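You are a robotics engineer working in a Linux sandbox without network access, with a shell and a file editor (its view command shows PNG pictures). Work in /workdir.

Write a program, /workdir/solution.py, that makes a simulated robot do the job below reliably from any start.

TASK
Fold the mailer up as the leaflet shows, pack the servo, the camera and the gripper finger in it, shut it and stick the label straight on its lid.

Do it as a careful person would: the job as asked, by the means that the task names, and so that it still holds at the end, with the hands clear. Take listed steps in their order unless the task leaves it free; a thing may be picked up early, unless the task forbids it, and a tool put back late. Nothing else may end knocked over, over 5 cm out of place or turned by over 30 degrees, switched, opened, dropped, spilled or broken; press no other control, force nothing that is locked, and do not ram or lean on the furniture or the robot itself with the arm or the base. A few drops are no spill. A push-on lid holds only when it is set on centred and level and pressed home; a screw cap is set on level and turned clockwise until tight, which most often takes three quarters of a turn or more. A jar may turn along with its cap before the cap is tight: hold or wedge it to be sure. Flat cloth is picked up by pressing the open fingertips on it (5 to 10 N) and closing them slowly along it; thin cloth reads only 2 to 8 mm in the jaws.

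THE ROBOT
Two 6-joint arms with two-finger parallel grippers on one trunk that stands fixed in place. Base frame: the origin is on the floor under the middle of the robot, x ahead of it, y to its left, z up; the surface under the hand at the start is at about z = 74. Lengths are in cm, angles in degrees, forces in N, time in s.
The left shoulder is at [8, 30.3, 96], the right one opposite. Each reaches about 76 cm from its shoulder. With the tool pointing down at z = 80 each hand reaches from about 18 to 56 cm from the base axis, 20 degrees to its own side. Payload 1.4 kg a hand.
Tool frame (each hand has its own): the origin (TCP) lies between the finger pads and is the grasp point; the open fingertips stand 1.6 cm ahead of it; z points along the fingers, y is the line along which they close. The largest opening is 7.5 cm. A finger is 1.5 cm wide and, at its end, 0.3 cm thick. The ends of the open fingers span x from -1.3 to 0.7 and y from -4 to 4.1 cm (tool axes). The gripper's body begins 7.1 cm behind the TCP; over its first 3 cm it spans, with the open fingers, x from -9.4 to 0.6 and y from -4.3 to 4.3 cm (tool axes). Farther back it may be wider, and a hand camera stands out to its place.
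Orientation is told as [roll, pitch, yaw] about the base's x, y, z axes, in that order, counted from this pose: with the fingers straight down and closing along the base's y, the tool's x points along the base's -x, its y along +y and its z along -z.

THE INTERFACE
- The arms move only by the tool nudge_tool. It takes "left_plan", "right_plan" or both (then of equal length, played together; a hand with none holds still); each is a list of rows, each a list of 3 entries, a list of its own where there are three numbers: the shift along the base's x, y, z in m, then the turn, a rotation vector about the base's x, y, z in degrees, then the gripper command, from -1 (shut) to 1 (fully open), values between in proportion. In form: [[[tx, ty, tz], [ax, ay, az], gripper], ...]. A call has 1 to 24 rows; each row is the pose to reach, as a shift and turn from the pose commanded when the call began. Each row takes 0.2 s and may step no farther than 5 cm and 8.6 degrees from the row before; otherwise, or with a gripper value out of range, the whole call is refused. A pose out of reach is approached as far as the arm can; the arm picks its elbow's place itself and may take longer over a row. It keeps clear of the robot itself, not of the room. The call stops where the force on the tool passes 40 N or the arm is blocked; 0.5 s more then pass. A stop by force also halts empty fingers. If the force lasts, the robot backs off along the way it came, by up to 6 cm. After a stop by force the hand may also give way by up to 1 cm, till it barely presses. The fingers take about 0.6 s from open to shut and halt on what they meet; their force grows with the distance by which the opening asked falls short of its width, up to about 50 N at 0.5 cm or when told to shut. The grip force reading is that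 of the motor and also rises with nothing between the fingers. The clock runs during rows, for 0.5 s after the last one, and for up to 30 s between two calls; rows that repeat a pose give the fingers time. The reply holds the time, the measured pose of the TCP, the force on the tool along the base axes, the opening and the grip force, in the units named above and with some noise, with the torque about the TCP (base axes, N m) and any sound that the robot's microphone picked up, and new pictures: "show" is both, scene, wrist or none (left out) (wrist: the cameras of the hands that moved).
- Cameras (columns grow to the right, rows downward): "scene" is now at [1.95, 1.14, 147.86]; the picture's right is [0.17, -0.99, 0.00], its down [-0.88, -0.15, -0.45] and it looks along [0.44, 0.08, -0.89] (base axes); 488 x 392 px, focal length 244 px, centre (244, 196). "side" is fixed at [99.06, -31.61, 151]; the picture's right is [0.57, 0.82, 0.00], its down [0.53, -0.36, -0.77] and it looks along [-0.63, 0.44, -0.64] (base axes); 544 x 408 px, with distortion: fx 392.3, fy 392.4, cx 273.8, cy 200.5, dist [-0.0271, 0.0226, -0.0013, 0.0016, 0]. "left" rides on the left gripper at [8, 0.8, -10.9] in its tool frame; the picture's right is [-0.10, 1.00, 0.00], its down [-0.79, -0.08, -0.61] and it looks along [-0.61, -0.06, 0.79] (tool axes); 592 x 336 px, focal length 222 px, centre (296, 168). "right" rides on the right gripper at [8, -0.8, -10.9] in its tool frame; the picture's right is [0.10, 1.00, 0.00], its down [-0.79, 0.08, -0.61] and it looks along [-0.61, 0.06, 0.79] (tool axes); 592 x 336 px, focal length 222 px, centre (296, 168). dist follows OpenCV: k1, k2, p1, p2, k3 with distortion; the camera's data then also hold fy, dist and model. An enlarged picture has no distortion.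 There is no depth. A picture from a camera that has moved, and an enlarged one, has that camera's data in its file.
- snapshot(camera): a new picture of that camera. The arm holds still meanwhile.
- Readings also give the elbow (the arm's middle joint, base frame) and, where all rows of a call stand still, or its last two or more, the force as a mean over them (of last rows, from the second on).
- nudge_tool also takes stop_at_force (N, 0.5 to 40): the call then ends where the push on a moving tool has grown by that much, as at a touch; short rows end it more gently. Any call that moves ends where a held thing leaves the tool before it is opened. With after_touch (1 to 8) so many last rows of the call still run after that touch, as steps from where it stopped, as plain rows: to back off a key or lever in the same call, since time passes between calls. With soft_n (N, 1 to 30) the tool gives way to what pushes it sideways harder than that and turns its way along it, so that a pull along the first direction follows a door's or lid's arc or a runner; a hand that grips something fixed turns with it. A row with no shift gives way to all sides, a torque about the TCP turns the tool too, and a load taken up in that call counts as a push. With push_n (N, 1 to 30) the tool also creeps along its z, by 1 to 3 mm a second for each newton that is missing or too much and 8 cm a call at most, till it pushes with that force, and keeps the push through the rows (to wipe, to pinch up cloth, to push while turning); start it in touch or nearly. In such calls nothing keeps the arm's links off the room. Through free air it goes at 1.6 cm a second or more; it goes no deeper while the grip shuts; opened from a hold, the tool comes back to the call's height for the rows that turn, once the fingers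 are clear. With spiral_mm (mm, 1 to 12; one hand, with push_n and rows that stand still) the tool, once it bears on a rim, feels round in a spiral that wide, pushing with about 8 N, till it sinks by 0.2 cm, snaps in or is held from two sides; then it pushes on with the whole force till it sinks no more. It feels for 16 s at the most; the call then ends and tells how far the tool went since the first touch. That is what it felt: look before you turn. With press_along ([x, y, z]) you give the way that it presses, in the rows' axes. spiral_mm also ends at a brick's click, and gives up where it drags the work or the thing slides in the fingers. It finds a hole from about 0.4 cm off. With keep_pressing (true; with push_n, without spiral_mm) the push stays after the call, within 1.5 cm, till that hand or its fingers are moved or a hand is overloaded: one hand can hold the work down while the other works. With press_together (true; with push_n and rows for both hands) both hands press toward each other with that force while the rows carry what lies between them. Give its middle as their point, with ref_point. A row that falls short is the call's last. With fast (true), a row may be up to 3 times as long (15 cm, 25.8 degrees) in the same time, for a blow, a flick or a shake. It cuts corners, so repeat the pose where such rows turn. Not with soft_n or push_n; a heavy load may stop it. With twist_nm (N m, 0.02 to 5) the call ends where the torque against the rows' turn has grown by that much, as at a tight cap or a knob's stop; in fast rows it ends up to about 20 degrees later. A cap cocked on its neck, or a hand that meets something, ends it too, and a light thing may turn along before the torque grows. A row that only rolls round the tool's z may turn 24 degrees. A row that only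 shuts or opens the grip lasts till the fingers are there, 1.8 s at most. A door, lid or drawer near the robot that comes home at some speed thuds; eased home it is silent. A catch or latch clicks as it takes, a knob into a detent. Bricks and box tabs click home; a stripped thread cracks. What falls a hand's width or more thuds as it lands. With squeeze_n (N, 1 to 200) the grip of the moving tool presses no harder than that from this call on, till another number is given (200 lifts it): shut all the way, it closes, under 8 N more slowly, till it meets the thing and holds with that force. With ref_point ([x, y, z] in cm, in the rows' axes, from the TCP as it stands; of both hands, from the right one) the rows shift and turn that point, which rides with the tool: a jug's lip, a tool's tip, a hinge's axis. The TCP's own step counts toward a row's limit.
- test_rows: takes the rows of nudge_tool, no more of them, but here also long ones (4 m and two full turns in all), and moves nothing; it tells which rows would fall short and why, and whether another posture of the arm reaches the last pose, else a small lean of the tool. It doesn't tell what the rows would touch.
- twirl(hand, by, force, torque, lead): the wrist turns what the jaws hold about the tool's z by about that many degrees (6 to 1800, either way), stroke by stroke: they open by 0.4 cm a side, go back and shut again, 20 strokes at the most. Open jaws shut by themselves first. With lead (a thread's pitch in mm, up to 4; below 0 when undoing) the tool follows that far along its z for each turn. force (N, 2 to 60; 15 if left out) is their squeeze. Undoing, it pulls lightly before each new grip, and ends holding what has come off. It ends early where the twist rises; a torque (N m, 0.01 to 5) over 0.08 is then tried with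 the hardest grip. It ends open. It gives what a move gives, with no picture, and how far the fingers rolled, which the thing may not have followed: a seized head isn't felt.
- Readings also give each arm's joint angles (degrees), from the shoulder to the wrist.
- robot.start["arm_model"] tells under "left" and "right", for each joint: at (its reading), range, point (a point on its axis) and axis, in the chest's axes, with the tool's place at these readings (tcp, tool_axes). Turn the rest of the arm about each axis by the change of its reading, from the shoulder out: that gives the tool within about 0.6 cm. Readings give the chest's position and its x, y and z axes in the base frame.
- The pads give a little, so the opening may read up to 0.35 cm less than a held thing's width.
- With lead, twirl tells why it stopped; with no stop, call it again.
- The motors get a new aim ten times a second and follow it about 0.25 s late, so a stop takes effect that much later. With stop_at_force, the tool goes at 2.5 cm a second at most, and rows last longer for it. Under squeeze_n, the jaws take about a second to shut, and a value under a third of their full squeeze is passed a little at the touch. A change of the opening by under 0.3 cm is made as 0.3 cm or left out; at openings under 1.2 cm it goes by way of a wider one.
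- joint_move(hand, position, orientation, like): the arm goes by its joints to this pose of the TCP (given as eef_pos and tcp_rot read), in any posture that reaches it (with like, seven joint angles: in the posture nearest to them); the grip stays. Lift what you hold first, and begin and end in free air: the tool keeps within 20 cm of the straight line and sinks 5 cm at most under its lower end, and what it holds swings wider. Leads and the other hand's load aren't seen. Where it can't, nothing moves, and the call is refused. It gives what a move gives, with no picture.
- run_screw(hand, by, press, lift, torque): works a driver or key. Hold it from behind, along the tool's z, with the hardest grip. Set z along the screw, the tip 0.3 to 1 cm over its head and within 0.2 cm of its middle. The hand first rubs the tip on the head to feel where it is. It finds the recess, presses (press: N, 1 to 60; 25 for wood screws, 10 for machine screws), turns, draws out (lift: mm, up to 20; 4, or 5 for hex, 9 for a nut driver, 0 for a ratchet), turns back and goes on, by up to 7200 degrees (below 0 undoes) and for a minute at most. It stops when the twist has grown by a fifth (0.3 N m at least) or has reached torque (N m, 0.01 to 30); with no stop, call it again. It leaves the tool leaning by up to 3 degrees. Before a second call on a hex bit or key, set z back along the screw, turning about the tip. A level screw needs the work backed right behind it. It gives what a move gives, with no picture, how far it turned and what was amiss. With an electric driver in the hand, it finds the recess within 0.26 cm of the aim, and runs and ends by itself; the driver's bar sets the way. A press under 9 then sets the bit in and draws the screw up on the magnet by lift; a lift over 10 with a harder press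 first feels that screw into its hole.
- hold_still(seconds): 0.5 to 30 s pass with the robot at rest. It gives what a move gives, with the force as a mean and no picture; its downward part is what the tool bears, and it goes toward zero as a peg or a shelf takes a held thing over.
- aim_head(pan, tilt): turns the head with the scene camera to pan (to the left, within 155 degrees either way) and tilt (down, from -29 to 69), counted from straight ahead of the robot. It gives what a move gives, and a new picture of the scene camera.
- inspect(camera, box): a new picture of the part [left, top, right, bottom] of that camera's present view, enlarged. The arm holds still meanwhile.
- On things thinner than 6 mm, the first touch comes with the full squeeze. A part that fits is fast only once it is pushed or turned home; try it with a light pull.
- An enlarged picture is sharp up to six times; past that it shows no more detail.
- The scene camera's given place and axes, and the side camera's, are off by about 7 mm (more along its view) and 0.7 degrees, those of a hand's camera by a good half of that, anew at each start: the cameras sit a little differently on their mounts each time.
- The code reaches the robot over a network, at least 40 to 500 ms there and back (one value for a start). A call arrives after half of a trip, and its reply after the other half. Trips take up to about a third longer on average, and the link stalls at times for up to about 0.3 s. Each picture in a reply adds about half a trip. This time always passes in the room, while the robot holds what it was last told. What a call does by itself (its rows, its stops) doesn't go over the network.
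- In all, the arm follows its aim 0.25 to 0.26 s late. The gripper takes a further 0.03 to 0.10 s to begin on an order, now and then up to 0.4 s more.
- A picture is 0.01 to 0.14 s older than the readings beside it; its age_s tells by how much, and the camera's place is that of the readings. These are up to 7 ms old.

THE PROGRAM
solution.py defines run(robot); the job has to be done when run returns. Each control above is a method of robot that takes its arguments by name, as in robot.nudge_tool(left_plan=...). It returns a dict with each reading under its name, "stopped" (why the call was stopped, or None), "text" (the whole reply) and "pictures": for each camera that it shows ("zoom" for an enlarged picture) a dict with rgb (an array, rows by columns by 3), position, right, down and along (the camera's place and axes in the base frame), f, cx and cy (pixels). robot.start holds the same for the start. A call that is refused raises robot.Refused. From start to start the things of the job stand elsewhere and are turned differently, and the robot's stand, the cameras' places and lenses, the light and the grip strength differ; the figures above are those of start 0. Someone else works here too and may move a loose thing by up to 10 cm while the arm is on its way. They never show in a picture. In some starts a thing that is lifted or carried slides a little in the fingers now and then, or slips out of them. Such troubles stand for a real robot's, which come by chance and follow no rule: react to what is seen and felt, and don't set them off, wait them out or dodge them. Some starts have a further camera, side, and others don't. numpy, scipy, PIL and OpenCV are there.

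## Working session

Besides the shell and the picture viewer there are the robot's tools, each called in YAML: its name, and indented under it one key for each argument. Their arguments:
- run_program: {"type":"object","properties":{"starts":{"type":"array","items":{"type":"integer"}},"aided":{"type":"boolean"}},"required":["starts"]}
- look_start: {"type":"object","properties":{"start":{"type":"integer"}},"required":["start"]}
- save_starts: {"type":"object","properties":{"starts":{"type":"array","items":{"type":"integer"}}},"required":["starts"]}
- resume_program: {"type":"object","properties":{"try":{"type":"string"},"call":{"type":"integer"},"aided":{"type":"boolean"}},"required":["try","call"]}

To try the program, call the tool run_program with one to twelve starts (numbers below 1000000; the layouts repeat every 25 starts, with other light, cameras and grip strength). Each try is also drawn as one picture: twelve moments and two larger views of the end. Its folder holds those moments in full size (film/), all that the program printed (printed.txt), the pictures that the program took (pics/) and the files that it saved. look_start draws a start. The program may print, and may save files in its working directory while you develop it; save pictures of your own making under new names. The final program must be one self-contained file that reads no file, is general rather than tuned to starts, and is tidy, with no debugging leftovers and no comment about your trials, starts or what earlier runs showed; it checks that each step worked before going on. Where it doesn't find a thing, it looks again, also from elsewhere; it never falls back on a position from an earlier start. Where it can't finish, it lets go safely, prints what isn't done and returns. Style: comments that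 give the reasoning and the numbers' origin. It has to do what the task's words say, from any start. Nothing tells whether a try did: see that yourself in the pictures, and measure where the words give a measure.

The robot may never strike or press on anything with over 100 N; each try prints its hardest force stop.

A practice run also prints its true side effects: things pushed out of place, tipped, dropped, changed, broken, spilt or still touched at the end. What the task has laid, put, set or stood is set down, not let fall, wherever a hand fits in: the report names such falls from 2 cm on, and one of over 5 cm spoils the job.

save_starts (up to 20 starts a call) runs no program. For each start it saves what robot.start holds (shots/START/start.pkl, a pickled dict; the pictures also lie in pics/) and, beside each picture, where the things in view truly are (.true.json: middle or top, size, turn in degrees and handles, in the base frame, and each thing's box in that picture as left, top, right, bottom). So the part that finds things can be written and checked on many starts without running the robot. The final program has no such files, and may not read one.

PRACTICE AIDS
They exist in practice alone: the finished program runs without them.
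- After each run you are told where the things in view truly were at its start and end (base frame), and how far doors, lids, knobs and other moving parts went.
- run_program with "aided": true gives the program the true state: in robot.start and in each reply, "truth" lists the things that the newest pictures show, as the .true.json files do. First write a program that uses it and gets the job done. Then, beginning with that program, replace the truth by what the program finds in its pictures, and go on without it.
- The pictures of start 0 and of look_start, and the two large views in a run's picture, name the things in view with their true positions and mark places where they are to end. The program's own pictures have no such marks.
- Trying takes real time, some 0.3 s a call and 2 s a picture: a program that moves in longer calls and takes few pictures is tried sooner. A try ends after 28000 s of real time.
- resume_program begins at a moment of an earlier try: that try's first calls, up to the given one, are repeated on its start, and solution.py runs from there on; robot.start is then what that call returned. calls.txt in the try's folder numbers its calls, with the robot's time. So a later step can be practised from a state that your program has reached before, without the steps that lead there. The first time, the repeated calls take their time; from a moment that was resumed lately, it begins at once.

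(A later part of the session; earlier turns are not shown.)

```bash
cd /workdir; cat src/p4.py
```

```text
# ---------------------------------------------------------------- handling the spares

# Where each spare is packed: its u, and the ways to hold it as (turned about, lean, v of the
# fingertips). With these leans the wide side of the fingers just passes the back wall and
# their straight side the front wall, and each spare stays 2 cm clear of the tuck flap's way.
# At the steepest lean the gripper's body sinks below the side walls, so that spare goes in the middle.
BERTHS = {'servo': (-4.8, [(0, 22, -1.2), (180, 29, -0.1), (0, 29, -0.2), (0, 16, -2), (180, 36, 1.4)]),
          'camera': (5, [(about_face, n, v) for n, v in ((22, -1.2), (29, -0.2), (16, -2)) for about_face in (0, 180)]),
          'gripper finger': (0.2, [(0, 20, -1.6), (0, 15, -2), (180, 43, 3)])}
OVER_WALL = 11       # the walls are 7.1 high, and a spare that tips in the fingers hangs 3.5 lower
GRIP_LEVEL = 0.25    # of the fingertips' lower corners over what the spare lies on


def grip_frame(name, frame, about_face):
    """A frame at the place to grip a spare, with v along its length."""
    return frame @ flat(*SPARES[name]['grips'][about_face // 180], about_face - 90, 0)


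def over(frame, near, gap, z=0, v=0, push=0):
    """The left hand z above the grip at `frame`."""
    return aim(frame, [0, v, GRIP_LEVEL + 0.6 * abs(sin(near)) + z], lean('left', 0, near), gap, [0, 0, -push])


class Carrier(Bench):
    """Takes up spares with the left hand and sets them down."""

    held = None    # the spare in the left hand: its name, where it was gripped and the hand's lean

    def grips(self, name, frame, ways, slack=0):
        """Those of the ways (turned about, lean, ...) in which the hand gets at a spare at `frame`."""
        heights = self.heights(0.5, set(self.spares) - {name}, slack=slack)
        gap = SPARES[name]['width'] + 3.2
        for way in ways:
            G = grip_frame(name, frame, way[0])
            if self.fits('left', [over(G, way[1], gap), over(G, way[1], gap, 7)], heights):
                yield way

    def packing_grip(self, name, frame):
        return next(self.grips(name, frame, BERTHS[name][1]), None)

    def take(self, name, way, wary=True):
        """Grips a spare and lifts it 3.5 cm; False if it lies elsewhere than was thought."""
        about_face, near = way[:2]
        first, width = self.spares[name], SPARES[name]['width']

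        def hover(z, gap=width + 3.2):
            return over(grip_frame(name, self.spares[name], about_face), near, gap, z)

        def still_there():
            was = self.spares[name]
            score, seen = spot_spare(self.snap('left'), name, was[:2, 3] - 9, was[:2, 3] + 9)
            if score > SURE and apart(seen, was)[0] < 2:
                # The hand's own camera tells the place better, but it sees the spare's length foreshortened.
                along, across, _ = apply(inv(first), seen[:3, 3])
                self.spares[name] = first @ pose([along / 2, across, 0])
            return not wary or score > 1.5 and apart(seen, was)[0] < 2

        self.go(left=[hover(13), hover(7)], step=4.5, swing=8, hold=1)
        if still_there():
            self.go(left=hover(2.8), hold=1)
            if still_there():
                self.go(left=hover(0), step=0.6, trim=0.8)
                self.go(left=hover(0, 0), hold=5, trim=0.3, options=dict(squeeze_n=30))
                if 1.2 < self.arms.gap('left') < width + 1:
                    self.held = name, grip_frame(name, self.spares[name], about_face), near
                    self.carry(hover(3.5, 0), step=1.5)
                    return True
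                self.go(left=hover(0), hold=2, options=dict(squeeze_n=200))
        self.go(left=hover(13))
        self.park('left')
        self.find_spare(name, first[:2, 3])
        return wary and apart(first, self.spares[name])[0] < 1 and self.take(name, way, wary=False)

    def carry(self, path, **how):
        self.go(left=path, carrying=True, **how)
        if self.arms.gap('left') < 1.2:
            raise Dropped(f'the {self.held[0]} slipped out')

    def set_down(self, G, near):
        """Lowers what is held till it bears on the ground, lets go and rises."""
        self.carry(over(G, near, 0, 1.5), step=2)
        self.carry(over(G, near, 0, 0, push=3), step=0.5, trim=0.8, hold=1)
        gap = self.arms.gap('left') + 1.1
        self.go(left=over(G, near, gap), hold=2, trim=0.01, options=dict(squeeze_n=200))
        self.held = None
        self.go(left=over(G, near, gap, 3), step=1.5)
        return gap

    def put_back(self):
        """Returns a spare that is still in the hand to where it was taken."""
        if self.held and self.arms.gap('left') > 1.2:
            _, G, near = self.held
            now = self.arms.aim['left']
            level = max(3.5, OVER_WALL * (norm(now.T[:2, 3] - self.M[:2, 3]) < 15))
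            self.carry([now.but(max(0, TABLE + 2 + level - now.T[2, 3]) * Z), over(G, near, 0, level)])
            self.set_down(G, near)
        self.held = None

    def set_aside(self, name, keep_out):
        """Moves a spare to the nearest free place outside `keep_out` where it can be taken for packing."""
        taken = (self.heights(1.5, set(self.spares) - {name}) > 0) | keep_out | footprint(self.M, OUTLINES, 2)
        others = [frame[:3, 3] for other, frame in self.spares.items() if other != name]
        # Beyond y = 22 the hand stays clear of the wings of the upright lid.
        spots = [flat(x, y, yaw) for x in np.arange(max(self.edge + 6, 29), 60, 2) for y in range(22, 62, 2)
                 for yaw in (0, 30, -30) if min(norm(vec(x, y, TABLE) - p) for p in others) > 8]
        spots = [F for F in spots if not (taken & footprint(F, SPARES[name]['outline'], 0.5)).any()]
        spots.sort(key=lambda F: apart(F, self.spares[name])[0] + 0.2 * abs(place(F)[2]) + 0.5 * abs(F[0, 3] - 42))
        ways = [(about_face, near) for near in (20, 8, -5, 33, -17, -27, 41) for about_face in (0, 180)]
        # Where a spare lies hard by the leaflet, the fingers may brush that.
        for way in itertools.chain(*(self.grips(name, self.spares[name], ways, slack) for slack in (0, 2, 4))):
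            for spot in spots[:60]:
                spot = spot @ flat(0, 0, way[0], 0)
                if any(self.grips(name, spot, [way])) and self.packing_grip(name, spot):
                    if self.take(name, way):
                        G = grip_frame(name, spot, way[0])
                        self.carry(over(G, way[1], 0, 3.5), swing=8)
                        gap = self.set_down(G, way[1])
                        self.spares[name] = spot
                        self.go(left=over(G, way[1], gap, 12), step=4.5)
                    return
        raise Failed(f'there is no way to move the {name} aside')


# ---------------------------------------------------------------- laying the blank straight

HUB = vec(0, 4.5, 0)    # the blank needs the least room when it turns about this point


class Dragger(Carrier):
    """Slides the flat blank under two pressing fingertips to where both hands can fold it."""

    work = fold_place = None

    def choose_work_place(self):
        """Straight before the robot, as far aside as the feeder and the leaflet demand.

        The finger that lifts the front wall needs 16 cm of table before the floor's middle;
        once that wall is up, 9.2 cm do. The hands reach 31 cm to each side.
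        """
        blocked = self.heights(0.5, (), mailer=False) > 0

        def best(x):
            # The farther away the blank lies, the more the left hand, which holds it, needs it on its side.
            liked = np.clip(self.M[1, 3], -2 + 0.8 * max(0, x - 40), 2 + 0.4 * max(0, x - 40))

            def cost(W):
                room = footprint(W, OUTLINES + [box(-31, 31, -2, 10), box(-27.5, 27.5, -14, 10)])
                return (room & blocked)[:, int(self.edge / ROOM.cell):].sum() + abs(W[1, 3] - liked)

            return min((flat(x, y, -90) for y in range(-4, 12)), key=cost)

        self.work, self.fold_place = best(max(40, self.edge + 16)), best(max(38.5, self.edge + 9.2))

    def route(self):
        """Frames from the blank to the work place, by the detour that passes things best."""
        blocked = self.heights(1.5, (), mailer=False) > 0
        spares = [footprint(frame, SPARES[name]['outline'], 1.5) for name, frame in self.spares.items()]
        start, end = apply(self.M, HUB), apply(self.work, HUB)
        twist = wrap(place(self.work)[2] - place(self.M)[2])
        routes = []
        for angle in (twist, twist - 360 * np.sign(twist)) if abs(twist) > 110 else (twist,):
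            for detour in itertools.product(range(-9, 10, 3), range(-15, 16, 3), [0]):
                count = int(max(abs(angle) / 5, (norm(end - start) + 2 * norm(detour)) / 2, 2))
                frames = []
                for share in np.linspace(0, 1, count + 1):
                    hub = start + share * (end - start) + np.array(detour) * min(1, 4 * share, 4 - 4 * share)
                    frames.append(flat(*hub[:2], place(self.M)[2] + share * angle) @ pose(-HUB))
                points = np.vstack([apply(F, EDGE_POINT[::2]) for F in frames[1:]])
                hubs = np.array([apply(F, HUB)[0] for F in frames])
                # The hub must stay well on the table and within the hands' reach.
                stray = np.clip(self.edge + 12 - hubs, 0, None).max() + np.clip(hubs - 54, 0, None).max()
                cost = (3 * ROOM.at(blocked, points).sum() + 12 * sum(ROOM.at(s, points).any() for s in spares)
                        + 20 * stray + 1.5 * norm(detour) + abs(angle) / 6)
                routes.append((cost, frames))
        return min(routes, key=lambda route: route[0])[1]

    def pressing(self, hand, frame, point, z=0, push=(0, 0, 0)):
        """Shut fingertips on a point of the blank, leaning toward the shoulder as the distance asks."""
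        spot = apply(frame, point)
        away = self.from_shoulder(hand, spot)
        radial = flat(*spot[:2], heading(away) - 90)
        tilt = np.clip(12 + 2.4 * (norm(away) - 46), 12, 39)
        return aim(radial, [0, 0, CARD + z], lean(hand, 0, tilt), 0, radial[:3, :3].T @ push)

    def holds(self, frames, heights):
        """Two points on the card, far apart, that the hands can follow through these frames."""
        middle = frames[len(frames) // 2]
        # A fingertip creeps by up to 2 cm, and must not drop off the card or into a slot.
        card = grown((~footprint(middle, OUTLINES, 0.5) | footprint(middle, SLOTS, 0.5)).astype(np.uint8), 4) == 0
        hub = apply(middle, HUB)
        options = itertools.product((0, 4, 8), (13, 11, 9.5), (0, 20, -20, 40, -40))
        for pull, half, slant in sorted(options, key=lambda o: o[0] - 2 * o[1] + abs(o[2]) / 8):
            centre = hub + pull * unit(vec(36, 0, TABLE) - hub + 1e-3 * U)
            spots = {h: centre + SIDE[h] * half * vec(sin(slant), -cos(slant), 0) for h in HANDS}
            points = {h: apply(inv(middle), spot) for h, spot in spots.items()}
            goals = {h: [self.pressing(h, F, points[h]) for F in (frames[0], middle, frames[-1])] for h in HANDS}
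            gaps = [cdist(apply(a.T, hand_points(0)), apply(b.T, hand_points(0))).min()
                    for a, b in zip(*goals.values())]
            if (all(ROOM.at(card, spot) for spot in spots.values()) and min(gaps) > 4
                    and all(goal.T[0, 3] > self.edge + 2 for h in HANDS for goal in goals[h])
                    and all(self.fits(h, goals[h], heights) for h in HANDS)):
                return points
        return None

    def stroke(self, route):
        """Drags the blank along the route, by up to 70 degrees."""
        heights = self.heights(1, mailer=False)
        count = max(i for i in range(len(route)) if abs(wrap(place(route[1])[2] - place(route[0])[2])) * i <= 70)
        while (points := self.holds(route[:count + 1], heights)) is None:
            count = int(count * 0.7)
            if not count:
                raise Failed('the hands find no hold on the blank')
        self.go(**{h: [self.pressing(h, self.M, points[h], z) for z in (13, 3)] for h in HANDS}, step=4.5, swing=8)
        before = self.M
        if not (self.look() and apart(before, self.M)[0] > 2):
            # 4 N on each finger grip the card; its drag on the table is about 0.6 of that.
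            self.go(**{h: self.pressing(h, route[0], points[h], 0, -4 * Z) for h in HANDS}, step=0.8)
            paths = {h: [self.pressing(h, F, p, 0, 2.4 * unit(apply(F, p) - apply(last, p) + 1e-6) - 4 * Z)
                         for last, F in zip(route, route[1:count + 1])] for h, p in points.items()}
            self.go(**paths, step=2.4, ramp=5, hold=1)
            self.M = route[count]
        self.go(**{h: [self.pressing(h, self.M, points[h], z) for z in (0.3, 11)] for h in HANDS}, step=4, ramp=5)

    def lay_straight(self):
        self.find_blank()
        self.choose_work_place()
        zone = np.any([footprint(F, OUTLINES + [box(-29, 29, -2, 4)], 1.5) for F in (self.work, self.fold_place)], 0)
        for _ in range(14):
            # What is left then is made up when both hands hold the blank by its inner walls.
            there = max(np.divide(apart(self.M, self.work), (3, 8))) < 1
            route = [self.M] if there else self.route()
            swept = np.any([zone] + [footprint(F, OUTLINES, 1) for F in route], 0)
            in_way = [n for n, F in self.spares.items() if (footprint(F, SPARES[n]['outline']) & swept).any()]
            if in_way:
                self.set_aside(max(in_way, key=lambda n: self.spares[n][1, 3]), swept)
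            elif there:
                return
            else:
                self.stroke(route)
                self.look()
        raise Failed('the blank does not come to the work place')

    def calibrate_in_place(self):
        """Measures anew where the work is done; touching the blank tells the hands' height best."""
        def finger(hand, u, v, z, push=0):
            return self.at([SIDE[hand] * u, v, CARD + z], lean(hand, 8), 0, [0, 0, -push])

        touches = []
        self.approach(lambda: {h: finger(h, 21, 0, 12) for h in HANDS}, step=4.5, swing=8)
        for spot in ((21, 0), (12.5, 1), (12, -7.5)):
            self.both(finger, [(*spot, 3), (*spot, 1.3)], step=4)
            self.both(finger, [(*spot, 0), (*spot, 0, 5)], step=0.5, hold=1)
            touches += [(h, self.arms.angles(h), self.arms.read(h)) for h in HANDS]
            self.both(finger, [(*spot, 0.3), (*spot, 3)], ramp=5)
        self.both(finger, [(16, -6, 13)], step=4.5)
        self.calibrate(self.work, touches)
```

View /workdir/runs/121_start371/film.png

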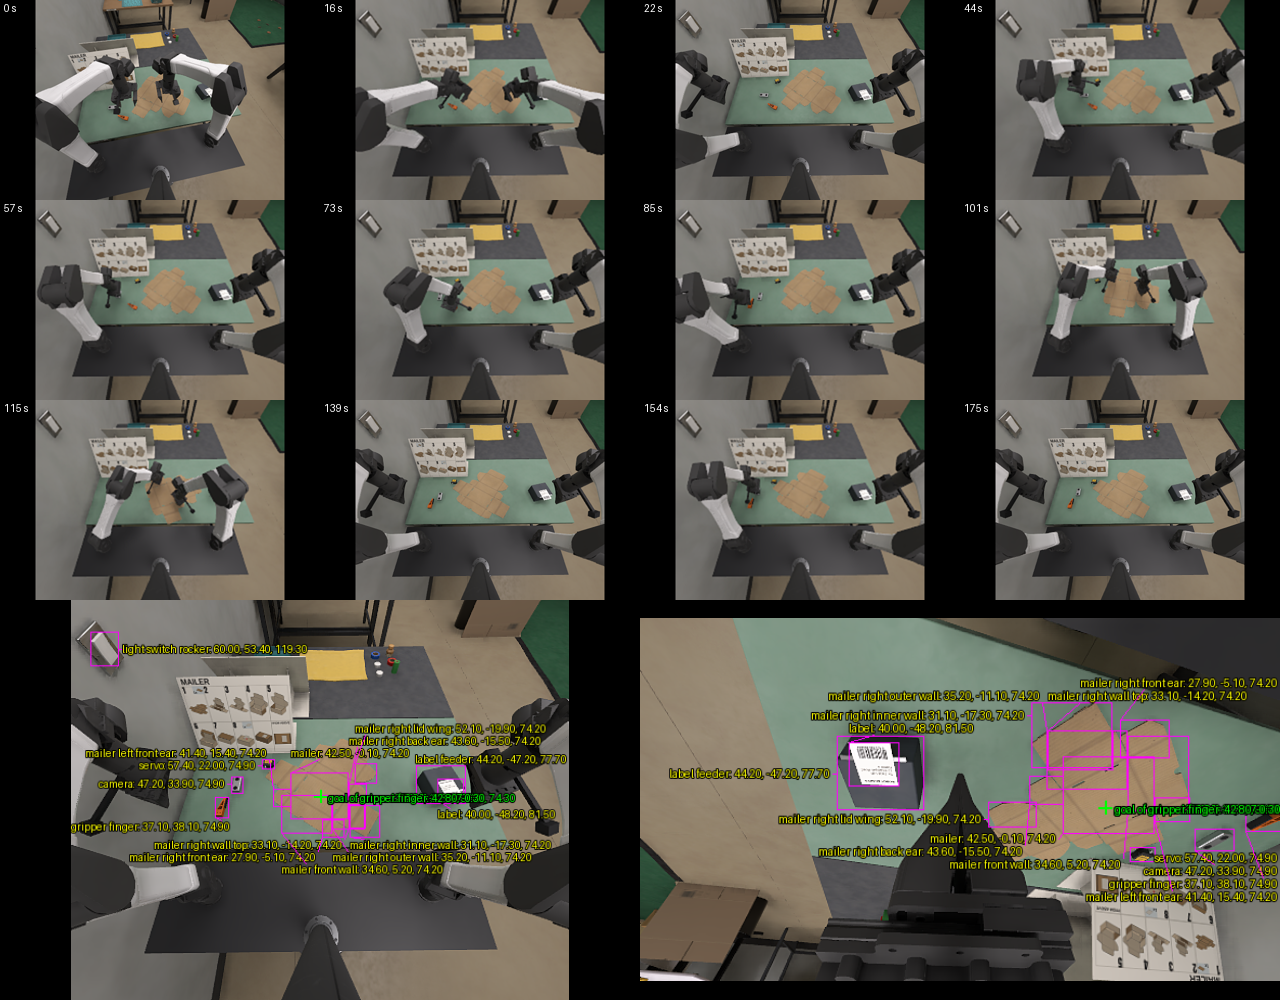

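View /workdir/runs/121_start372/film.png

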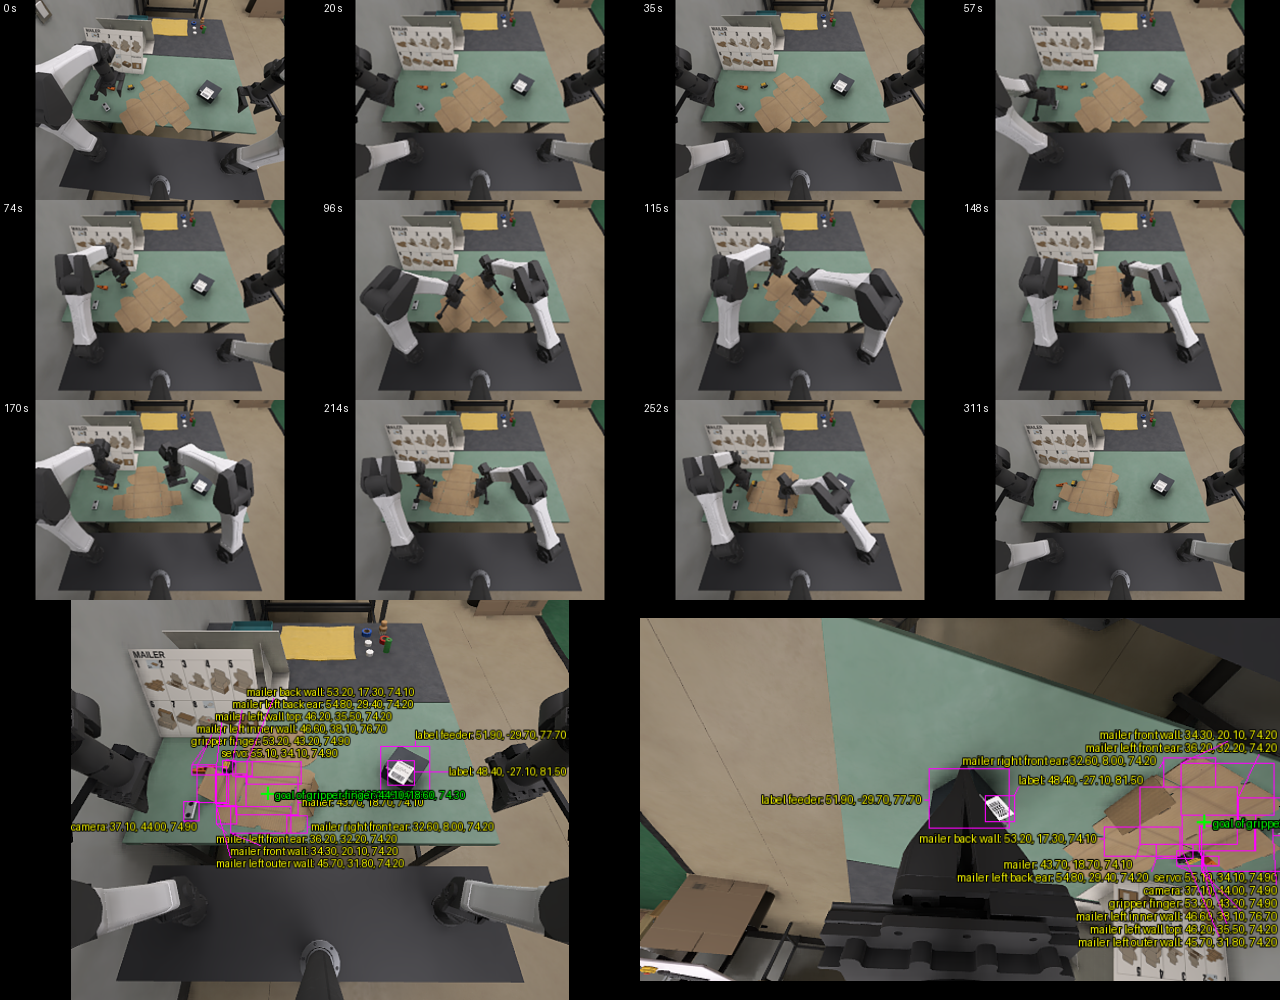

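```bash
cd /workdir; cat src/p5.py
```

```text
# ---------------------------------------------------------------- folding

# A crease springs back to a little over half of the angle that it was bent by, and takes
# 2 to 4 N at a panel's edge. The pushes below are these forces along the panel's arc.
PALM = vec(0.6, 0, -7.1)    # where the gripper's body meets the root of the fingers
GENTLY = dict(step=0.5, swing=4, ramp=1.5)
FRONT_LEAN = 6              # outward, of the front wall once it has sprung back


def each(part, value):
    return {f'{h} {part}': value for h in HANDS}


def prying(crease, radius, along, across, room=1.8):
    """Four moves that lift a flat panel to 42 degrees, as waypoints for side_of_finger.

    No finger gets under flat card. So one corner of its tip presses on the card's edge, with the force `along`.
    The finger then rocks onto its other corner, whereby friction lifts the edge by 0.4 cm, and twists
    that corner under it. From there on it is a wedge, against a crease that takes the force `across`;
    the steeper the panel, the less it bears along its length before the wedge slides.
    """
    def raised_by(angle):
        bend = across * min(1, angle / 15)
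        press = min(along, across * cos(angle - 5) / max(0.01, sin(angle - 5)))
        push = press * cos(angle) + bend * sin(angle), bend * cos(angle) - press * sin(angle)
        return crease + (radius - 0.1) * cos(angle), (radius + 0.2) * sin(angle), push, 22, 12

    edge = crease + radius
    return ([(edge + room, 1.2, (0, 0), -2, -10), (edge + room, 0, (0, -3), -2, -10),
             (edge + 0.3, 0, (2, -3), -2, -10), (edge, 0, (along, -3), -2, -10)],
            [(edge, 0, (along, -3), 22, -10), (edge, 0, (along, -3), 22, -10), (edge - 0.1, 0, (along, -3), 22, 12)],
            [raised_by(angle) for angle in range(0, 22, 3)], [raised_by(angle) for angle in range(24, 43, 3)])


class Folder(Dragger):
    """Folds the blank into an open box."""

    hold = {}    # the hand that holds the half-folded box, with its aim

    def pinch(self, hand, goal, least=0.1):
        """Shuts the fingers and checks that there is card between them; card reads 0.2."""
        self.go(**{hand: goal}, hold=2)
        self.check_grip(hand, least)

    def check_grip(self, hand, least=0.1):
        if self.arms.gap(hand) < least:
            raise Failed(f'the {hand} hand has no card between its fingers')

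    def check_bent(self, least, *names):
        for name in names:
            if self.folds[name] < least:
                raise Failed(f'the {name} stands at only {self.folds[name]:.0f} degrees')

    def check_follows(self, *hands, most=2.2):
        for hand in hands:
            if norm(self.arms.miss(hand)) > most:
                raise Failed(f'the {hand} hand is held up')

    def bears(self, hand):
        """Whether the hand meets half the push that it is to give; if not, it has slipped off."""
        push = self.arms.aim[hand].push
        return -self.arms.force(hand) @ push > 0.5 * push @ push

    def against(self, hand, path, holder, share=0.8, **how):
        """The other hand holds the mailer, and leans against a share of the push, or its soft arm would give way."""
        leaning = [holder.but(push=holder.push - share * a.push * [1, 1, 0]) for a in path]
        self.go(**{hand: path, OTHER[hand]: leaning}, **how)

    def stretch(self, hand, u, v, easy):
        """How far a hand leans at a point farther than `easy` from its shoulder: a stretched arm follows badly."""
        return np.clip(2.2 * (norm(self.from_shoulder(hand, apply(self.M, [SIDE[hand] * u, v, 0]))) - easy), 0, 20)

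    def holder(self, hand, u, v, z=CARD, push=0, out=30):
        """Shut fingertips on the flat card, at u to this hand's side."""
        return self.at([SIDE[hand] * u, v, z], lean(hand, out, self.stretch(hand, u, v, 42 + out / 6)),
                       0, [0, 0, -push])

    def side_of_finger(self, hand, v, u, z, push=(0, 0), near=None, twist=0, gap=3, out=16):
        """The outer finger's pad at u to this hand's side, pushing (inward, upward).

        The lean outward keeps the other finger off the card. With a twist, the pad's nearer corner leads.
        """
        s = SIDE[hand]
        near = self.stretch(hand, 14, v, 42) if near is None else near
        R = turn(Z, -s * twist) @ lean(hand, out, near)
        return self.at([s * u, v, z + 0.6 * abs(sin(near))], R, gap, [-s * push[0], 0, push[1]],
                       vec(0, s * np.sign(R[0, 1]) * gap / 2, 1.6))

    def bend_inner_walls(self):
        """Squeezes the blank between its two ends, so that friction lifts them, and bends them to 40 degrees.

        The hard squeeze also keeps the crease beside theirs straight. While both ends are held,
        at 21 degrees, the blank is set on its place.
        """
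        def edge(h, u, *more):
            # Once a wall is up, the inner finger would get behind it too, and bend it too far; so the fingers shut.
            shut = self.folds.get(f'{h} inner', 0) > 12
            return self.side_of_finger(h, 0, u + 0.3 * shut, *more, gap=2 * (not shut), out=8)

        def arc(angle):
            across = min(3.5, angle / 8)
            push = 11 * cos(angle) + across * sin(angle), -11 * sin(angle) + across * cos(angle)
            return 17 + 6.6 * cos(angle), 6.8 * sin(angle), push

        def lift(move):
            move([(25.4, 1.2)])
            move([(25.4, 0, (0, -2.5))], step=0.4)
            move([(23.9, 0, (2, -2.5)), (23.6, 0, (11, -2))], step=0.5, ramp=1.5)
            move(map(arc, range(3, 22, 3)), step=0.5)
            if move is squeeze:
                self.M = self.work
                move([arc(21)], step=1, swing=2)
            move(map(arc, (24, 27, 30, 34, 38, 42, 46, 50)), step=0.5)
            move([(22.3, 4.6, (2, 0)), (25.4, 4)], step=1)

        def alone(waypoints, **how):
            self.against(hand, [edge(hand, *w) for w in waypoints], self.holder(other, 4, 0, push=press), **how)

        squeeze = partial(self.both, edge)
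        loose = each('inner', (0, 60))
        self.approach(lambda: {h: [edge(h, 25.4, 12), edge(h, 25.4, 3)] for h in HANDS}, loose, step=4.5)
        if max(self.folds[name] for name in loose) < 8:
            lift(squeeze)
            self.folds.update(each('inner', 22))
            self.look(loose)
        # Squeezed in a row, one wall bends more than the other: so each is finished while the blank is held.
        for hand, other in OTHER.items():
            name = f'{hand} inner'
            if self.folds[name] > 34:
                self.go(**{hand: edge(hand, 25.4, 10)})
                continue
            press = 20 if self.folds[name] < 9 else 9
            self.go(**{hand: [edge(hand, 25.4, 10), edge(hand, 25.4, 10), edge(hand, 25.4, 1.5)],
                       other: [edge(other, 22, 11), self.holder(other, 4, 0, 9), self.holder(other, 4, 0, 1.5)]},
                    step=4.5)
            self.go(**{other: [self.holder(other, 4, 0, push=2), self.holder(other, 4, 0, push=press)]},
                    step=0.6, ramp=3)
            if self.folds[name] < 9:
                lift(alone)
            alone([(25.4, 0.4), (23.6, 0.5, (1.5, 0)), (22.6, 2.4, (2.5, 0.5)), (20.6, 3.8, (3, 0.5)),
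                   (18.6, 4.4, (3, 0)), (17.4, 4.5, (3, 0))], step=1, hold=1)
            alone([(20.5, 4.4, (1.5, 0)), (23, 4), (25, 5)], step=1.5)
            self.folds[name] = 40
            self.go(**{hand: edge(hand, 25, 10), other: [self.holder(other, 4, 0), self.holder(other, 4, 0, 10)]},
                    ramp=5)
        self.look(loose)
        self.check_bent(26, *loose)

    def front_edge(self, reach, z, push=(0, 0), out=0, twist=0, gap=3):
        """Like side_of_finger, for the right hand's nearer finger before the front wall, beside its notch."""
        R = turn(Z, twist) @ turn(V, out) @ lean('right', 0, 7 + 3 * gap, 90)
        return self.at([2.4, -reach, z + 0.6 * abs(sin(out))], R, gap, [0, *push],
                       vec(0, -np.sign(R[1, 1]) * gap / 2, 1.6))

    def lift_front_wall(self):
        """The left hand presses the floor down while the right one pries the front wall up."""
        def holder(z=CARD, push=0):
            return self.holder('left', 2.5, 3, z, push, out=35)

        def against(waypoints, **how):
            self.against('right', [self.front_edge(*w) for w in waypoints], holder(push=17), 0.6, **how)

        for along in (7.5, 9, 8, None):
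            self.approach(lambda: dict(left=holder(10), right=self.front_edge(13.5, 12)), {'front': (0, 90)})
            if self.folds['front'] > 7:
                return
            if along:
                self.go(left=holder(1.5), right=[self.front_edge(14.2, z) for z in (8, 1.2)])
                self.go(left=[holder(push=2), holder(push=17)], step=0.5, ramp=3)
                for waypoints in prying(6.15, 6.65, along, 4, 1.3):
                    against(waypoints, **GENTLY)
                against([(11.6, 4.4, (2, 0), 22, 12), (14.2, 3.8, (0, 0), 10)], step=1, ramp=3)
                self.go(left=holder(), ramp=5)
        raise Failed('the front wall does not lift')

    def raise_front_wall(self):
        """The left hand presses the floor down; the right one gets under the front wall and bends it far over."""
        def holder(z=CARD, push=0):
            return self.holder('left', 2.5 + 0.25 * far, 3, z, push)

        def behind(angle, push):
            normal = vec(0, sin(angle), cos(angle))
            point = vec(np.interp(angle, [60, 110], [2.2, 4.5]), -6.15 - 5.6 * cos(angle), 0.14 + 5.6 * sin(angle))
            R = lean('right', np.interp(angle, [60, 110], [0, 25]), np.interp(angle, [60, 150], [7, 3]), 90)
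            return self.at(point - 0.45 * normal, R, 0, push * normal)

        def against(path, **how):
            self.against('right', path, holder(push=16), 0.7, **how)

        edge = partial(self.front_edge, gap=0)
        loose, far = {'front': (0, 90)}, max(0, self.M[0, 3] - 40)
        if self.folds['front'] < 50:
            self.go(left=holder(1.5), right=[edge(14, 8), edge(14, 1.5)])
            self.go(left=[holder(push=2), holder(push=16)], right=edge(13.7, 0, (0, -1)), step=0.5, ramp=3)
            against([edge(13, 0, (3, -1)), edge(12.7, 0.9, (5, 0.5)), edge(11.7, 2.5, (4.5, 1.5)),
                     edge(10.4, 3.8, (4, 1.5))], step=0.7)
            # It has to rest nearly upright, or its ears stand too high for the side walls to roll over them.
            # From 130 degrees on the ears bear on the flat card, and it takes more force.
            against([behind(a, f) for a, f in ((65, 3.3), (90, 3.7), (115, 4.2), (135, 6), (150, 11), (170, 13))],
                    step=1.2, hold=2)
            against([behind(a, f) for a, f in ((155, 4), (135, 2.5), (110, 1), (90, 0), (72, 0))], step=2)
            self.folds.update(each('front ear', -33), front=90 - FRONT_LEAN)
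        self.go(right=self.at([9, -10, 12], lean('right', 20, 5, 90), 0), left=[holder(), holder(10)], ramp=5)
        self.look(loose)
        self.check_bent(50, 'front')
        self.folds['front'] = 90 - FRONT_LEAN

    def clamp(self, hand, gap, push=(0, 0, 0)):
        """Astride the front wall."""
        point = vec(SIDE[hand] * 6, -6.15 - 5.3 * sin(FRONT_LEAN), 0.14 + 5.3 * cos(FRONT_LEAN))
        return self.at(point, lean(hand, 22, FRONT_LEAN, 90), gap, push, TCP)

    def take_front_wall(self, hand, meanwhile=dict):
        """Grips the front wall, and by it moves the mailer to where the hands reach all of it."""
        self.approach(lambda: {hand: self.clamp(hand, 4.5).but(back=7), **meanwhile()})
        self.go(**{hand: self.clamp(hand, 4.5)})
        self.pinch(hand, self.clamp(hand, 0))
        self.M = self.fold_place
        self.go(**{hand: self.clamp(hand, 0)}, **meanwhile(), step=1.2, swing=2, hold=1)
        self.go(**{hand: self.clamp(hand, 0, -13 * Z)}, ramp=3, trim=0.6)

    def leave_front_wall(self, hand):
        self.go(**{hand: self.clamp(hand, 0)}, ramp=4)
        self.go(**{hand: self.clamp(hand, 2.5)}, hold=1)
        self.go(**{hand: self.clamp(hand, 2.5).but(back=7)})

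    def centre_blank(self, loose=None):
        """Looks at the half-folded mailer, and brings it back if it has been moved."""
        self.look(loose)
        if max(np.divide(apart(self.M, self.fold_place), (2.5, 6))) > 1:
            self.park()
            hand = 'left' if self.M[1, 3] > 0 else 'right'
            self.take_front_wall(hand)
            self.leave_front_wall(hand)
            self.look(loose)

    def fold_front_ear(self, hand):
        """The other hand holds the front wall while this one swings its ear round against it."""
        other, s = OTHER[hand], SIDE[hand]

        def behind(angle, push=0, off=0.9):
            wall = self.M @ about(vec(0, -6.15, 0.14), U, FRONT_LEAN)
            along, normal = vec(s * cos(angle), sin(angle), 0), vec(-s * sin(angle), cos(angle), 0)
            R = lean(hand, np.interp(angle, [0, 90, 170], [32, 30, 20]), np.interp(angle, [0, 90, 160], [0, -5, -10]),
                     np.interp(angle, [60, 140], [90, 0]))
            return aim(wall, vec(s * 9.49, -6.15, 3.6) + 4 * along - off * normal, R, 0, push * normal)

        def before(back):
            """Clear of the ear, which raising the wall has bent outward by up to 45 degrees."""
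            return behind(0, off=6.3).but(-s * self.M[:3, 0], back)

        def against(path, **how):
            self.against(hand, path, self.clamp(other, 0, -13 * Z), **how)

        self.take_front_wall(other, lambda: {hand: before(10)})
        self.look()
        against([before(7), before(0)])
        against([behind(a, np.interp(a, [0, 12, 170], [1, 2, 2.5])) for a in range(0, 169, 12)], step=1.5, hold=2)
        self.check_follows(hand)
        against([behind(a, f) for a, f in ((165, 2), (150, 1.5), (135, 1), (120, 0.6), (105, 0), (90, 0))], step=2)
        self.folds[f'{hand} front ear'] = 92
        self.go(**{hand: [behind(90, off=1.4), behind(90, off=1.4).but(back=9)], other: self.clamp(other, 0)}, ramp=4)
        self.leave_front_wall(other)

    def fold_back_ear(self, hand):
        """Lifts a back ear by friction, then gets under it and lays it over on the back wall."""
        other, name = OTHER[hand], f'{hand} back ear'

        def holder(z=CARD, push=0):
            return self.holder(other, 2.5, 5, z, push, out=18)

        def shut(u, z, push=(0, 0), out=13):
            return edge(u, z, push, gap=0, out=out)

        def behind(angle, push):
            return shut(9.49 + 4.3 * cos(angle) + 0.5 * sin(angle), 0.14 + 4.3 * sin(angle) - 0.5 * cos(angle),
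                        (push * sin(angle), push * cos(angle)), np.interp(angle, [45, 110], [13, 20]))

        def against(path, **how):
            self.against(hand, path, holder(push=press), **how)

        edge = partial(self.side_of_finger, hand, 9)
        loose, press = {name: (0, 110)}, 15
        self.centre_blank()
        self.both(lambda h: self.at([SIDE[h] * 16, -2, 14], lean(h, 12, 0, 20), 2), [()], step=4.5, swing=8)
        self.approach(lambda: {hand: edge(17.5, 11), other: self.holder(other, 9, 5, 12, out=18)}, loose)
        if self.folds[name] < 70:
            self.go(**{hand: [edge(16.8, 8), edge(16.8, 1.2)], other: [holder(10), holder(1.5)]})
            self.go(**{other: [holder(push=2), holder(push=press)]}, step=0.5, ramp=3)
            for along in (6, 8, 7) if self.folds[name] < 12 else ():
                *first, last = ([edge(*w) for w in waypoints] for waypoints in prying(9.49, 5.55, along, 2))
                for path in first:
                    against(path, **GENTLY)
                lifted = self.bears(hand)
                against(last, **GENTLY)
                against([edge(14.3, 4, (1, 0), 22, 12), edge(17, 3.3)], step=1, ramp=3)
                if lifted:
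                    break
            press = 9
            against([shut(16.7, 3), shut(16.5, 0.2)], step=1.5, ramp=3)
            against([shut(15, 0.3, (1.5, 0)), shut(14.4, 1.3, (2, 0.3)), shut(13.3, 2.4, (1.8, 0.5)),
                     shut(11.8, 3.6, (1.8, 0.4))], step=0.7)
            against([behind(a, 2 + (a - 90) / 160) for a in (90, 110, 130, 150, 162, 172)], step=1, hold=2)
            against([behind(a, f) for a, f in ((160, 2), (140, 1.3), (120, 0.7), (100, 0), (80, 0))], step=2)
            self.folds[name] = 90
            self.go(**{hand: [shut(13, 11), shut(20, 12)],
                       other: [holder(), holder(10), self.holder(other, 12, 3, 12, out=18)]}, ramp=5)
            self.look(loose)
        self.check_bent(70, name)

    def back_ear(self, hand, wall, attitude, gap, push=0):
        """Astride a back ear, with the back wall at the angle `wall`; at attitude 90 along the wall's normal."""
        frame = self.M @ about(vec(0, 6.15, 0.14), U, wall)
        return aim(frame, [SIDE[hand] * 9.45, 10.3, 3.95], lean(hand, 0, attitude - 90), gap,
                   tip=TCP).but(push=-push * Z)

    def raise_back_wall(self):
        """Raises the back wall by its ears, the right hand halfway and the left one fully; the left holds on."""
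        def take(hand, wall, attitude):
            self.go(**{hand: self.back_ear(hand, wall, attitude, 3.5)})
            self.pinch(hand, self.back_ear(hand, wall, attitude, 0))

        def hover(hand, wall, attitude):
            return self.back_ear(hand, wall, attitude + 8, 3.5).but(back=5)

        def aside(hand):
            return self.at([SIDE[hand] * 19, -3, 14], lean(hand, 15, 15), 3.5)

        self.both(aside, [()], step=4)
        self.centre_blank({'back': (0, 70)})
        self.both(aside, [()], step=4)
        helped = self.folds['back'] < 25
        if helped:
            # Leaning by more than 41 degrees, the right hand's camera would meet the front wall.
            start, attitude = self.folds['back'], 89 + min(12, self.stretch('right', 9.45, 9.5, 45))
            half = 41 + 90 - attitude
            self.approach(lambda: dict(right=hover('right', start, attitude)))
            take('right', start, attitude)
            self.go(right=[self.back_ear('right', a, attitude, 0, 4) for a in np.linspace(start, half, 6)[1:]],
                    step=1.5)
            self.folds['back'] = half
            self.look({'back': (12, 60)})
        half = self.folds['back']
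        self.go(left=hover('left', half, 49))
        take('left', half, 49)
        if helped:
            self.go(right=Aim(self.arms.true('right'), 3), left=self.back_ear('left', half, 49, 0, 4), hold=1)
            self.go(right=[self.back_ear('right', half, 70, 3.5).but(back=6), aside('right')])
        self.go(left=[self.back_ear('left', a, 49, 0, 5) for a in np.linspace(half, 92, 6)[1:]], step=1.5)
        hold = self.back_ear('left', 92, 49, 0, 12)
        # Only an upright back wall keeps the side wall from leaning in and turning the ears with it.
        for _ in range(4):
            self.go(left=hold, ramp=3)
            self.check_grip('left')
            self.folds['back'] = 90
            self.look({'back': (66, 108)})
            if abs(self.folds['back'] - 89) < 2.5:
                break
            back = self.M @ about(vec(0, 6.15, 0.14), U, 90 - self.folds['back']) @ inv(self.M)
            hold = Aim(back @ hold.T, 0, hold.push, TCP)
        self.hold = dict(left=hold)

    def raise_side_wall(self, hand):
        """Pulls an outer wall up by its inner wall; let go, it rests at about 40 degrees."""
        s = SIDE[hand]

        def inner(wall, slope, gap, push=0, beyond=0):
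            radius = 3.9 + beyond
            R = lean(hand, 90 - slope)
            R = turn(R[:, 1] * np.sign(R[0, 1]), 30) @ R
            point = (s * (9.83 + 7.4 * cos(wall) + radius * cos(slope)), -1.5,
                     0.15 + 7.4 * sin(wall) + radius * sin(slope))
            return self.at(point, R, gap, [-s * push * sin(wall), 0, push * cos(wall)])

        # The lower finger comes down 2 cm beyond the inner wall's edge, and then goes under it.
        outward = s * self.M[:3, 0]
        self.approach(lambda: {hand: inner(0, 65, 5, beyond=7).but(2.5 * outward)}, {f'{hand} wall': (0, 50)})
        if self.folds[f'{hand} wall'] < 22:
            self.go(**{hand: [inner(0, 60, 5).but(3 * outward), inner(0, 58, 5, beyond=-0.8)]}, step=2)
            self.pinch(hand, inner(0, 62, 0, beyond=-0.5))
            self.go(**{hand: [inner(w, a, 0, 2.5, -0.5) for w, a in ((20, 70), (45, 82), (62, 92), (76, 100))]},
                    step=1.5)
            self.go(**{hand: inner(79, 106, 0, 3.5, -0.5)}, hold=2, trim=1)
            self.check_grip(hand)
            self.go(**{hand: inner(48, 85, 0)}, step=1.5)
            self.go(**{hand: inner(48, 85, 3)})
            self.folds.update({f'{hand} wall': 38, f'{hand} inner': 39})
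        self.go(**{hand: inner(48, 85, 3, beyond=5)})

    def roll_inner_wall(self, hand):
        """One finger pushes the outer wall up while the other rolls the inner wall over the ears."""
        s = SIDE[hand]

        def tips(inside, outside, push=(0, 0), v=2.8, near=45):
            span, middle = np.subtract(outside, inside), np.add(outside, inside) / 2
            R = lean(hand, -heading(span))
            R = turn(R[:, 1] * np.sign(R[0, 1]), near) @ R
            return self.at([s * middle[0], v, middle[1]], R, min(7.5, norm(span)), [-s * push[0], 0, push[1]])

        def rolled(angle, outside, push):
            return tips((9.5 + 4.3 * cos(angle) + 0.2 * sin(angle), 6.9 + 4.3 * sin(angle) - 0.2 * cos(angle)),
                        outside, push)

        self.go(**{hand: [tips((19.5, 16), (22, 15.5), v=1, near=35), tips((19.5, 8), (22, 7.3))]})
        self.go(**{hand: [tips((15.8, 7.8), (20.5, 5), (0.5, 0)), tips((12.7, 8.4), (17.6, 4.6), (1, 0.5)),
                          tips((10.8, 9.3), (15.9, 5.7), (1.5, 0.7))]}, step=1.5)
        self.folds.update({f'{hand} wall': 80, f'{hand} inner': 60})
        self.go(**{hand: tips((9, 9.4), (14.2, 5.7), (2, -0.5))}, step=1.5)
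        self.go(**{hand: tips((6.8, 9.2), (11.6, 5.4), (2.5, -1))}, step=1.5)
        for waypoint in ((160, (10.4, 4.6), (3, -2)), (180, (10, 4.2), (3, -3)), (200, (10, 3.8), (3, -3)),
                         (220, (10, 3.3), (3, -3)), (240, (10, 3), (2.5, -4)), (255, (10, 2.8), (2, -4))):
            self.go(**{hand: rolled(*waypoint)}, step=1, hold=1)
            self.check_follows(hand)
        self.folds.update({f'{hand} wall': 90, f'{hand} rim': 90, f'{hand} inner': 90})

    def seat_inner_wall(self, hand):
        """The palm presses the wall's top down, with the fingers shut on it, till the tabs click home."""
        s, other = SIDE[hand], OTHER[hand]

        def palm(z, gap, push, near=54):
            return self.at([s * 9.5, -3.2, z], lean(hand, 0, near), gap, [-s, 0, -push], PALM)

        def move(waypoints, squeeze, **how):
            with suppress(Stopped):
                self.go(**{hand: [palm(*w) for w in waypoints]}, ramp=3, options=dict(squeeze_n=squeeze), **how)

        def rock():
            move([(7.3, 0, 21, near) for near in (54, 49, 59, 54)], 13, swing=3)

        def press_open():
            move([(7.2, 1.25, 22), (7.2, 1.25, 29)], 13, hold=3)

        self.arms.heard = ''
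        self.go(**{hand: palm(7.3, 1.7, 10, 52)}, step=0.5, hold=1)
        # The squeeze brings the tabs over their slots, but its friction holds the card up;
        # so squeeze and press take turns.
        for _ in range(10):
            rock()
            if self.arms.gap(hand) > 1.4:
                press_open()
            else:
                move([(7.3, 0, 8)], 16, hold=2)
                move([(7.2, 0, 29)], 5, hold=3)
            if 'click' in self.arms.heard:
                # At the click the wall's top is still some degrees high.
                rock()
                press_open()
                break
            # The other hand yields, since what it forces on the box may bind the inner wall.
            self.go(**{other: Aim(self.arms.true(other), 0)}, ramp=6)
        self.go(**{hand: palm(7.5, 2.5, 0)}, ramp=5, options=dict(squeeze_n=200))
        if 'click' not in self.arms.heard:
            raise Failed(f'the {hand} wall\'s tabs did not click home')
        self.folds.update({'front': 90, f'{hand} front ear': 90, f'{hand} back ear': 90})

    def fold_side(self, hand):
        """Folds a side wall, with new attempts if need be, while the other hand keeps its hold."""
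        for _ in range(3):
            try:
                self.go(**self.hold, ramp=4)
                self.check_grip(OTHER[hand])
                self.raise_side_wall(hand)
                self.roll_inner_wall(hand)
                return self.seat_inner_wall(hand)
            except Failed as trouble:
                print(f'Trouble with the {hand} wall: {trouble}.')
                # The wall springs open, and would wedge between fingers that are not wide apart.
                now = Aim(self.arms.true(hand), 7.5)
                self.go(**{hand: now}, **self.hold, hold=3, ramp=6, options=dict(squeeze_n=200))
                self.go(**{hand: [now.but(up * Z + SIDE[hand] * out * self.M[:3, 0])
                                  for out, up in ((1, 4), (3, 8), (7, 11))]})
                self.look({f'{hand} wall': (0, 90), f'{hand} inner': (30, 120)})
        raise Failed(f'the {hand} wall is not locked')

    def side_wall(self, hand, gap, push=0, z=4.5, v=-1):
        return self.at([SIDE[hand] * 9.5, v, z], lean(hand, 0, 25), gap, [0, 0, -push], TCP)

    def change_holder(self):
        """The right hand takes over holding the box, by the wall that it has just locked."""
        self.go(right=self.side_wall('right', 2.5))
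        self.pinch('right', self.side_wall('right', 0), 0.6)
        self.go(right=self.side_wall('right', 0, 10), left=self.hold['left'].but(push=(0, 0, 0)), ramp=4)
        self.hold = dict(right=self.arms.aim['right'])
        self.go(left=self.arms.aim['left'].but(gap=2.5), hold=1)
        self.go(left=[self.arms.aim['left'].but(shift=6.5 * Z), self.at([-20, -3, 14], lean('left', 15, 25), 3.5)])

    def hold_right_wall(self):
        if not self.arms.aim['right'].push.any():
            self.approach(lambda: dict(right=self.side_wall('right', 3.5, z=11, v=-4)))
            self.go(right=self.side_wall('right', 3.5))
            self.pinch('right', self.side_wall('right', 0), 0.6)
            self.hold = dict(right=self.side_wall('right', 0, 10))

    def box_place(self):
        """The lid is shut best a little farther from the robot than the walls are folded."""
        return flat(42.5, np.clip(self.M[1, 3], 0.5, 2), -89)

    def slide_box(self):
        """Both hands, astride the side walls, slide the box to its place."""
        self.go(left=self.side_wall('left', 2.5), right=self.side_wall('right', 0), ramp=4)
        self.pinch('left', self.side_wall('left', 0), 0.6)
        self.check_grip('right', 0.6)
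        self.M = self.box_place()
        self.both(self.side_wall, [(0,)], step=1.2, swing=2)
        self.both(self.side_wall, [(0,)], trim=0.8, hold=1)
        self.both(self.side_wall, [(3,)], hold=1)
        self.both(self.side_wall, [(3, 0, 12, -4.5)])

    def centre_box(self):
        """Looks at the open box, and slides it back if it has been moved."""
        self.park()
        self.look()
        if max(np.divide(apart(self.M, self.box_place()), (2.5, 4.5))) > 1:
            self.approach(lambda: {h: self.side_wall(h, 3.5, z=12, v=-4.5) for h in HANDS}, step=4.5, swing=8)
            self.both(self.side_wall, [(3.5,)])
            self.slide_box()
            self.park()
            self.look()
```

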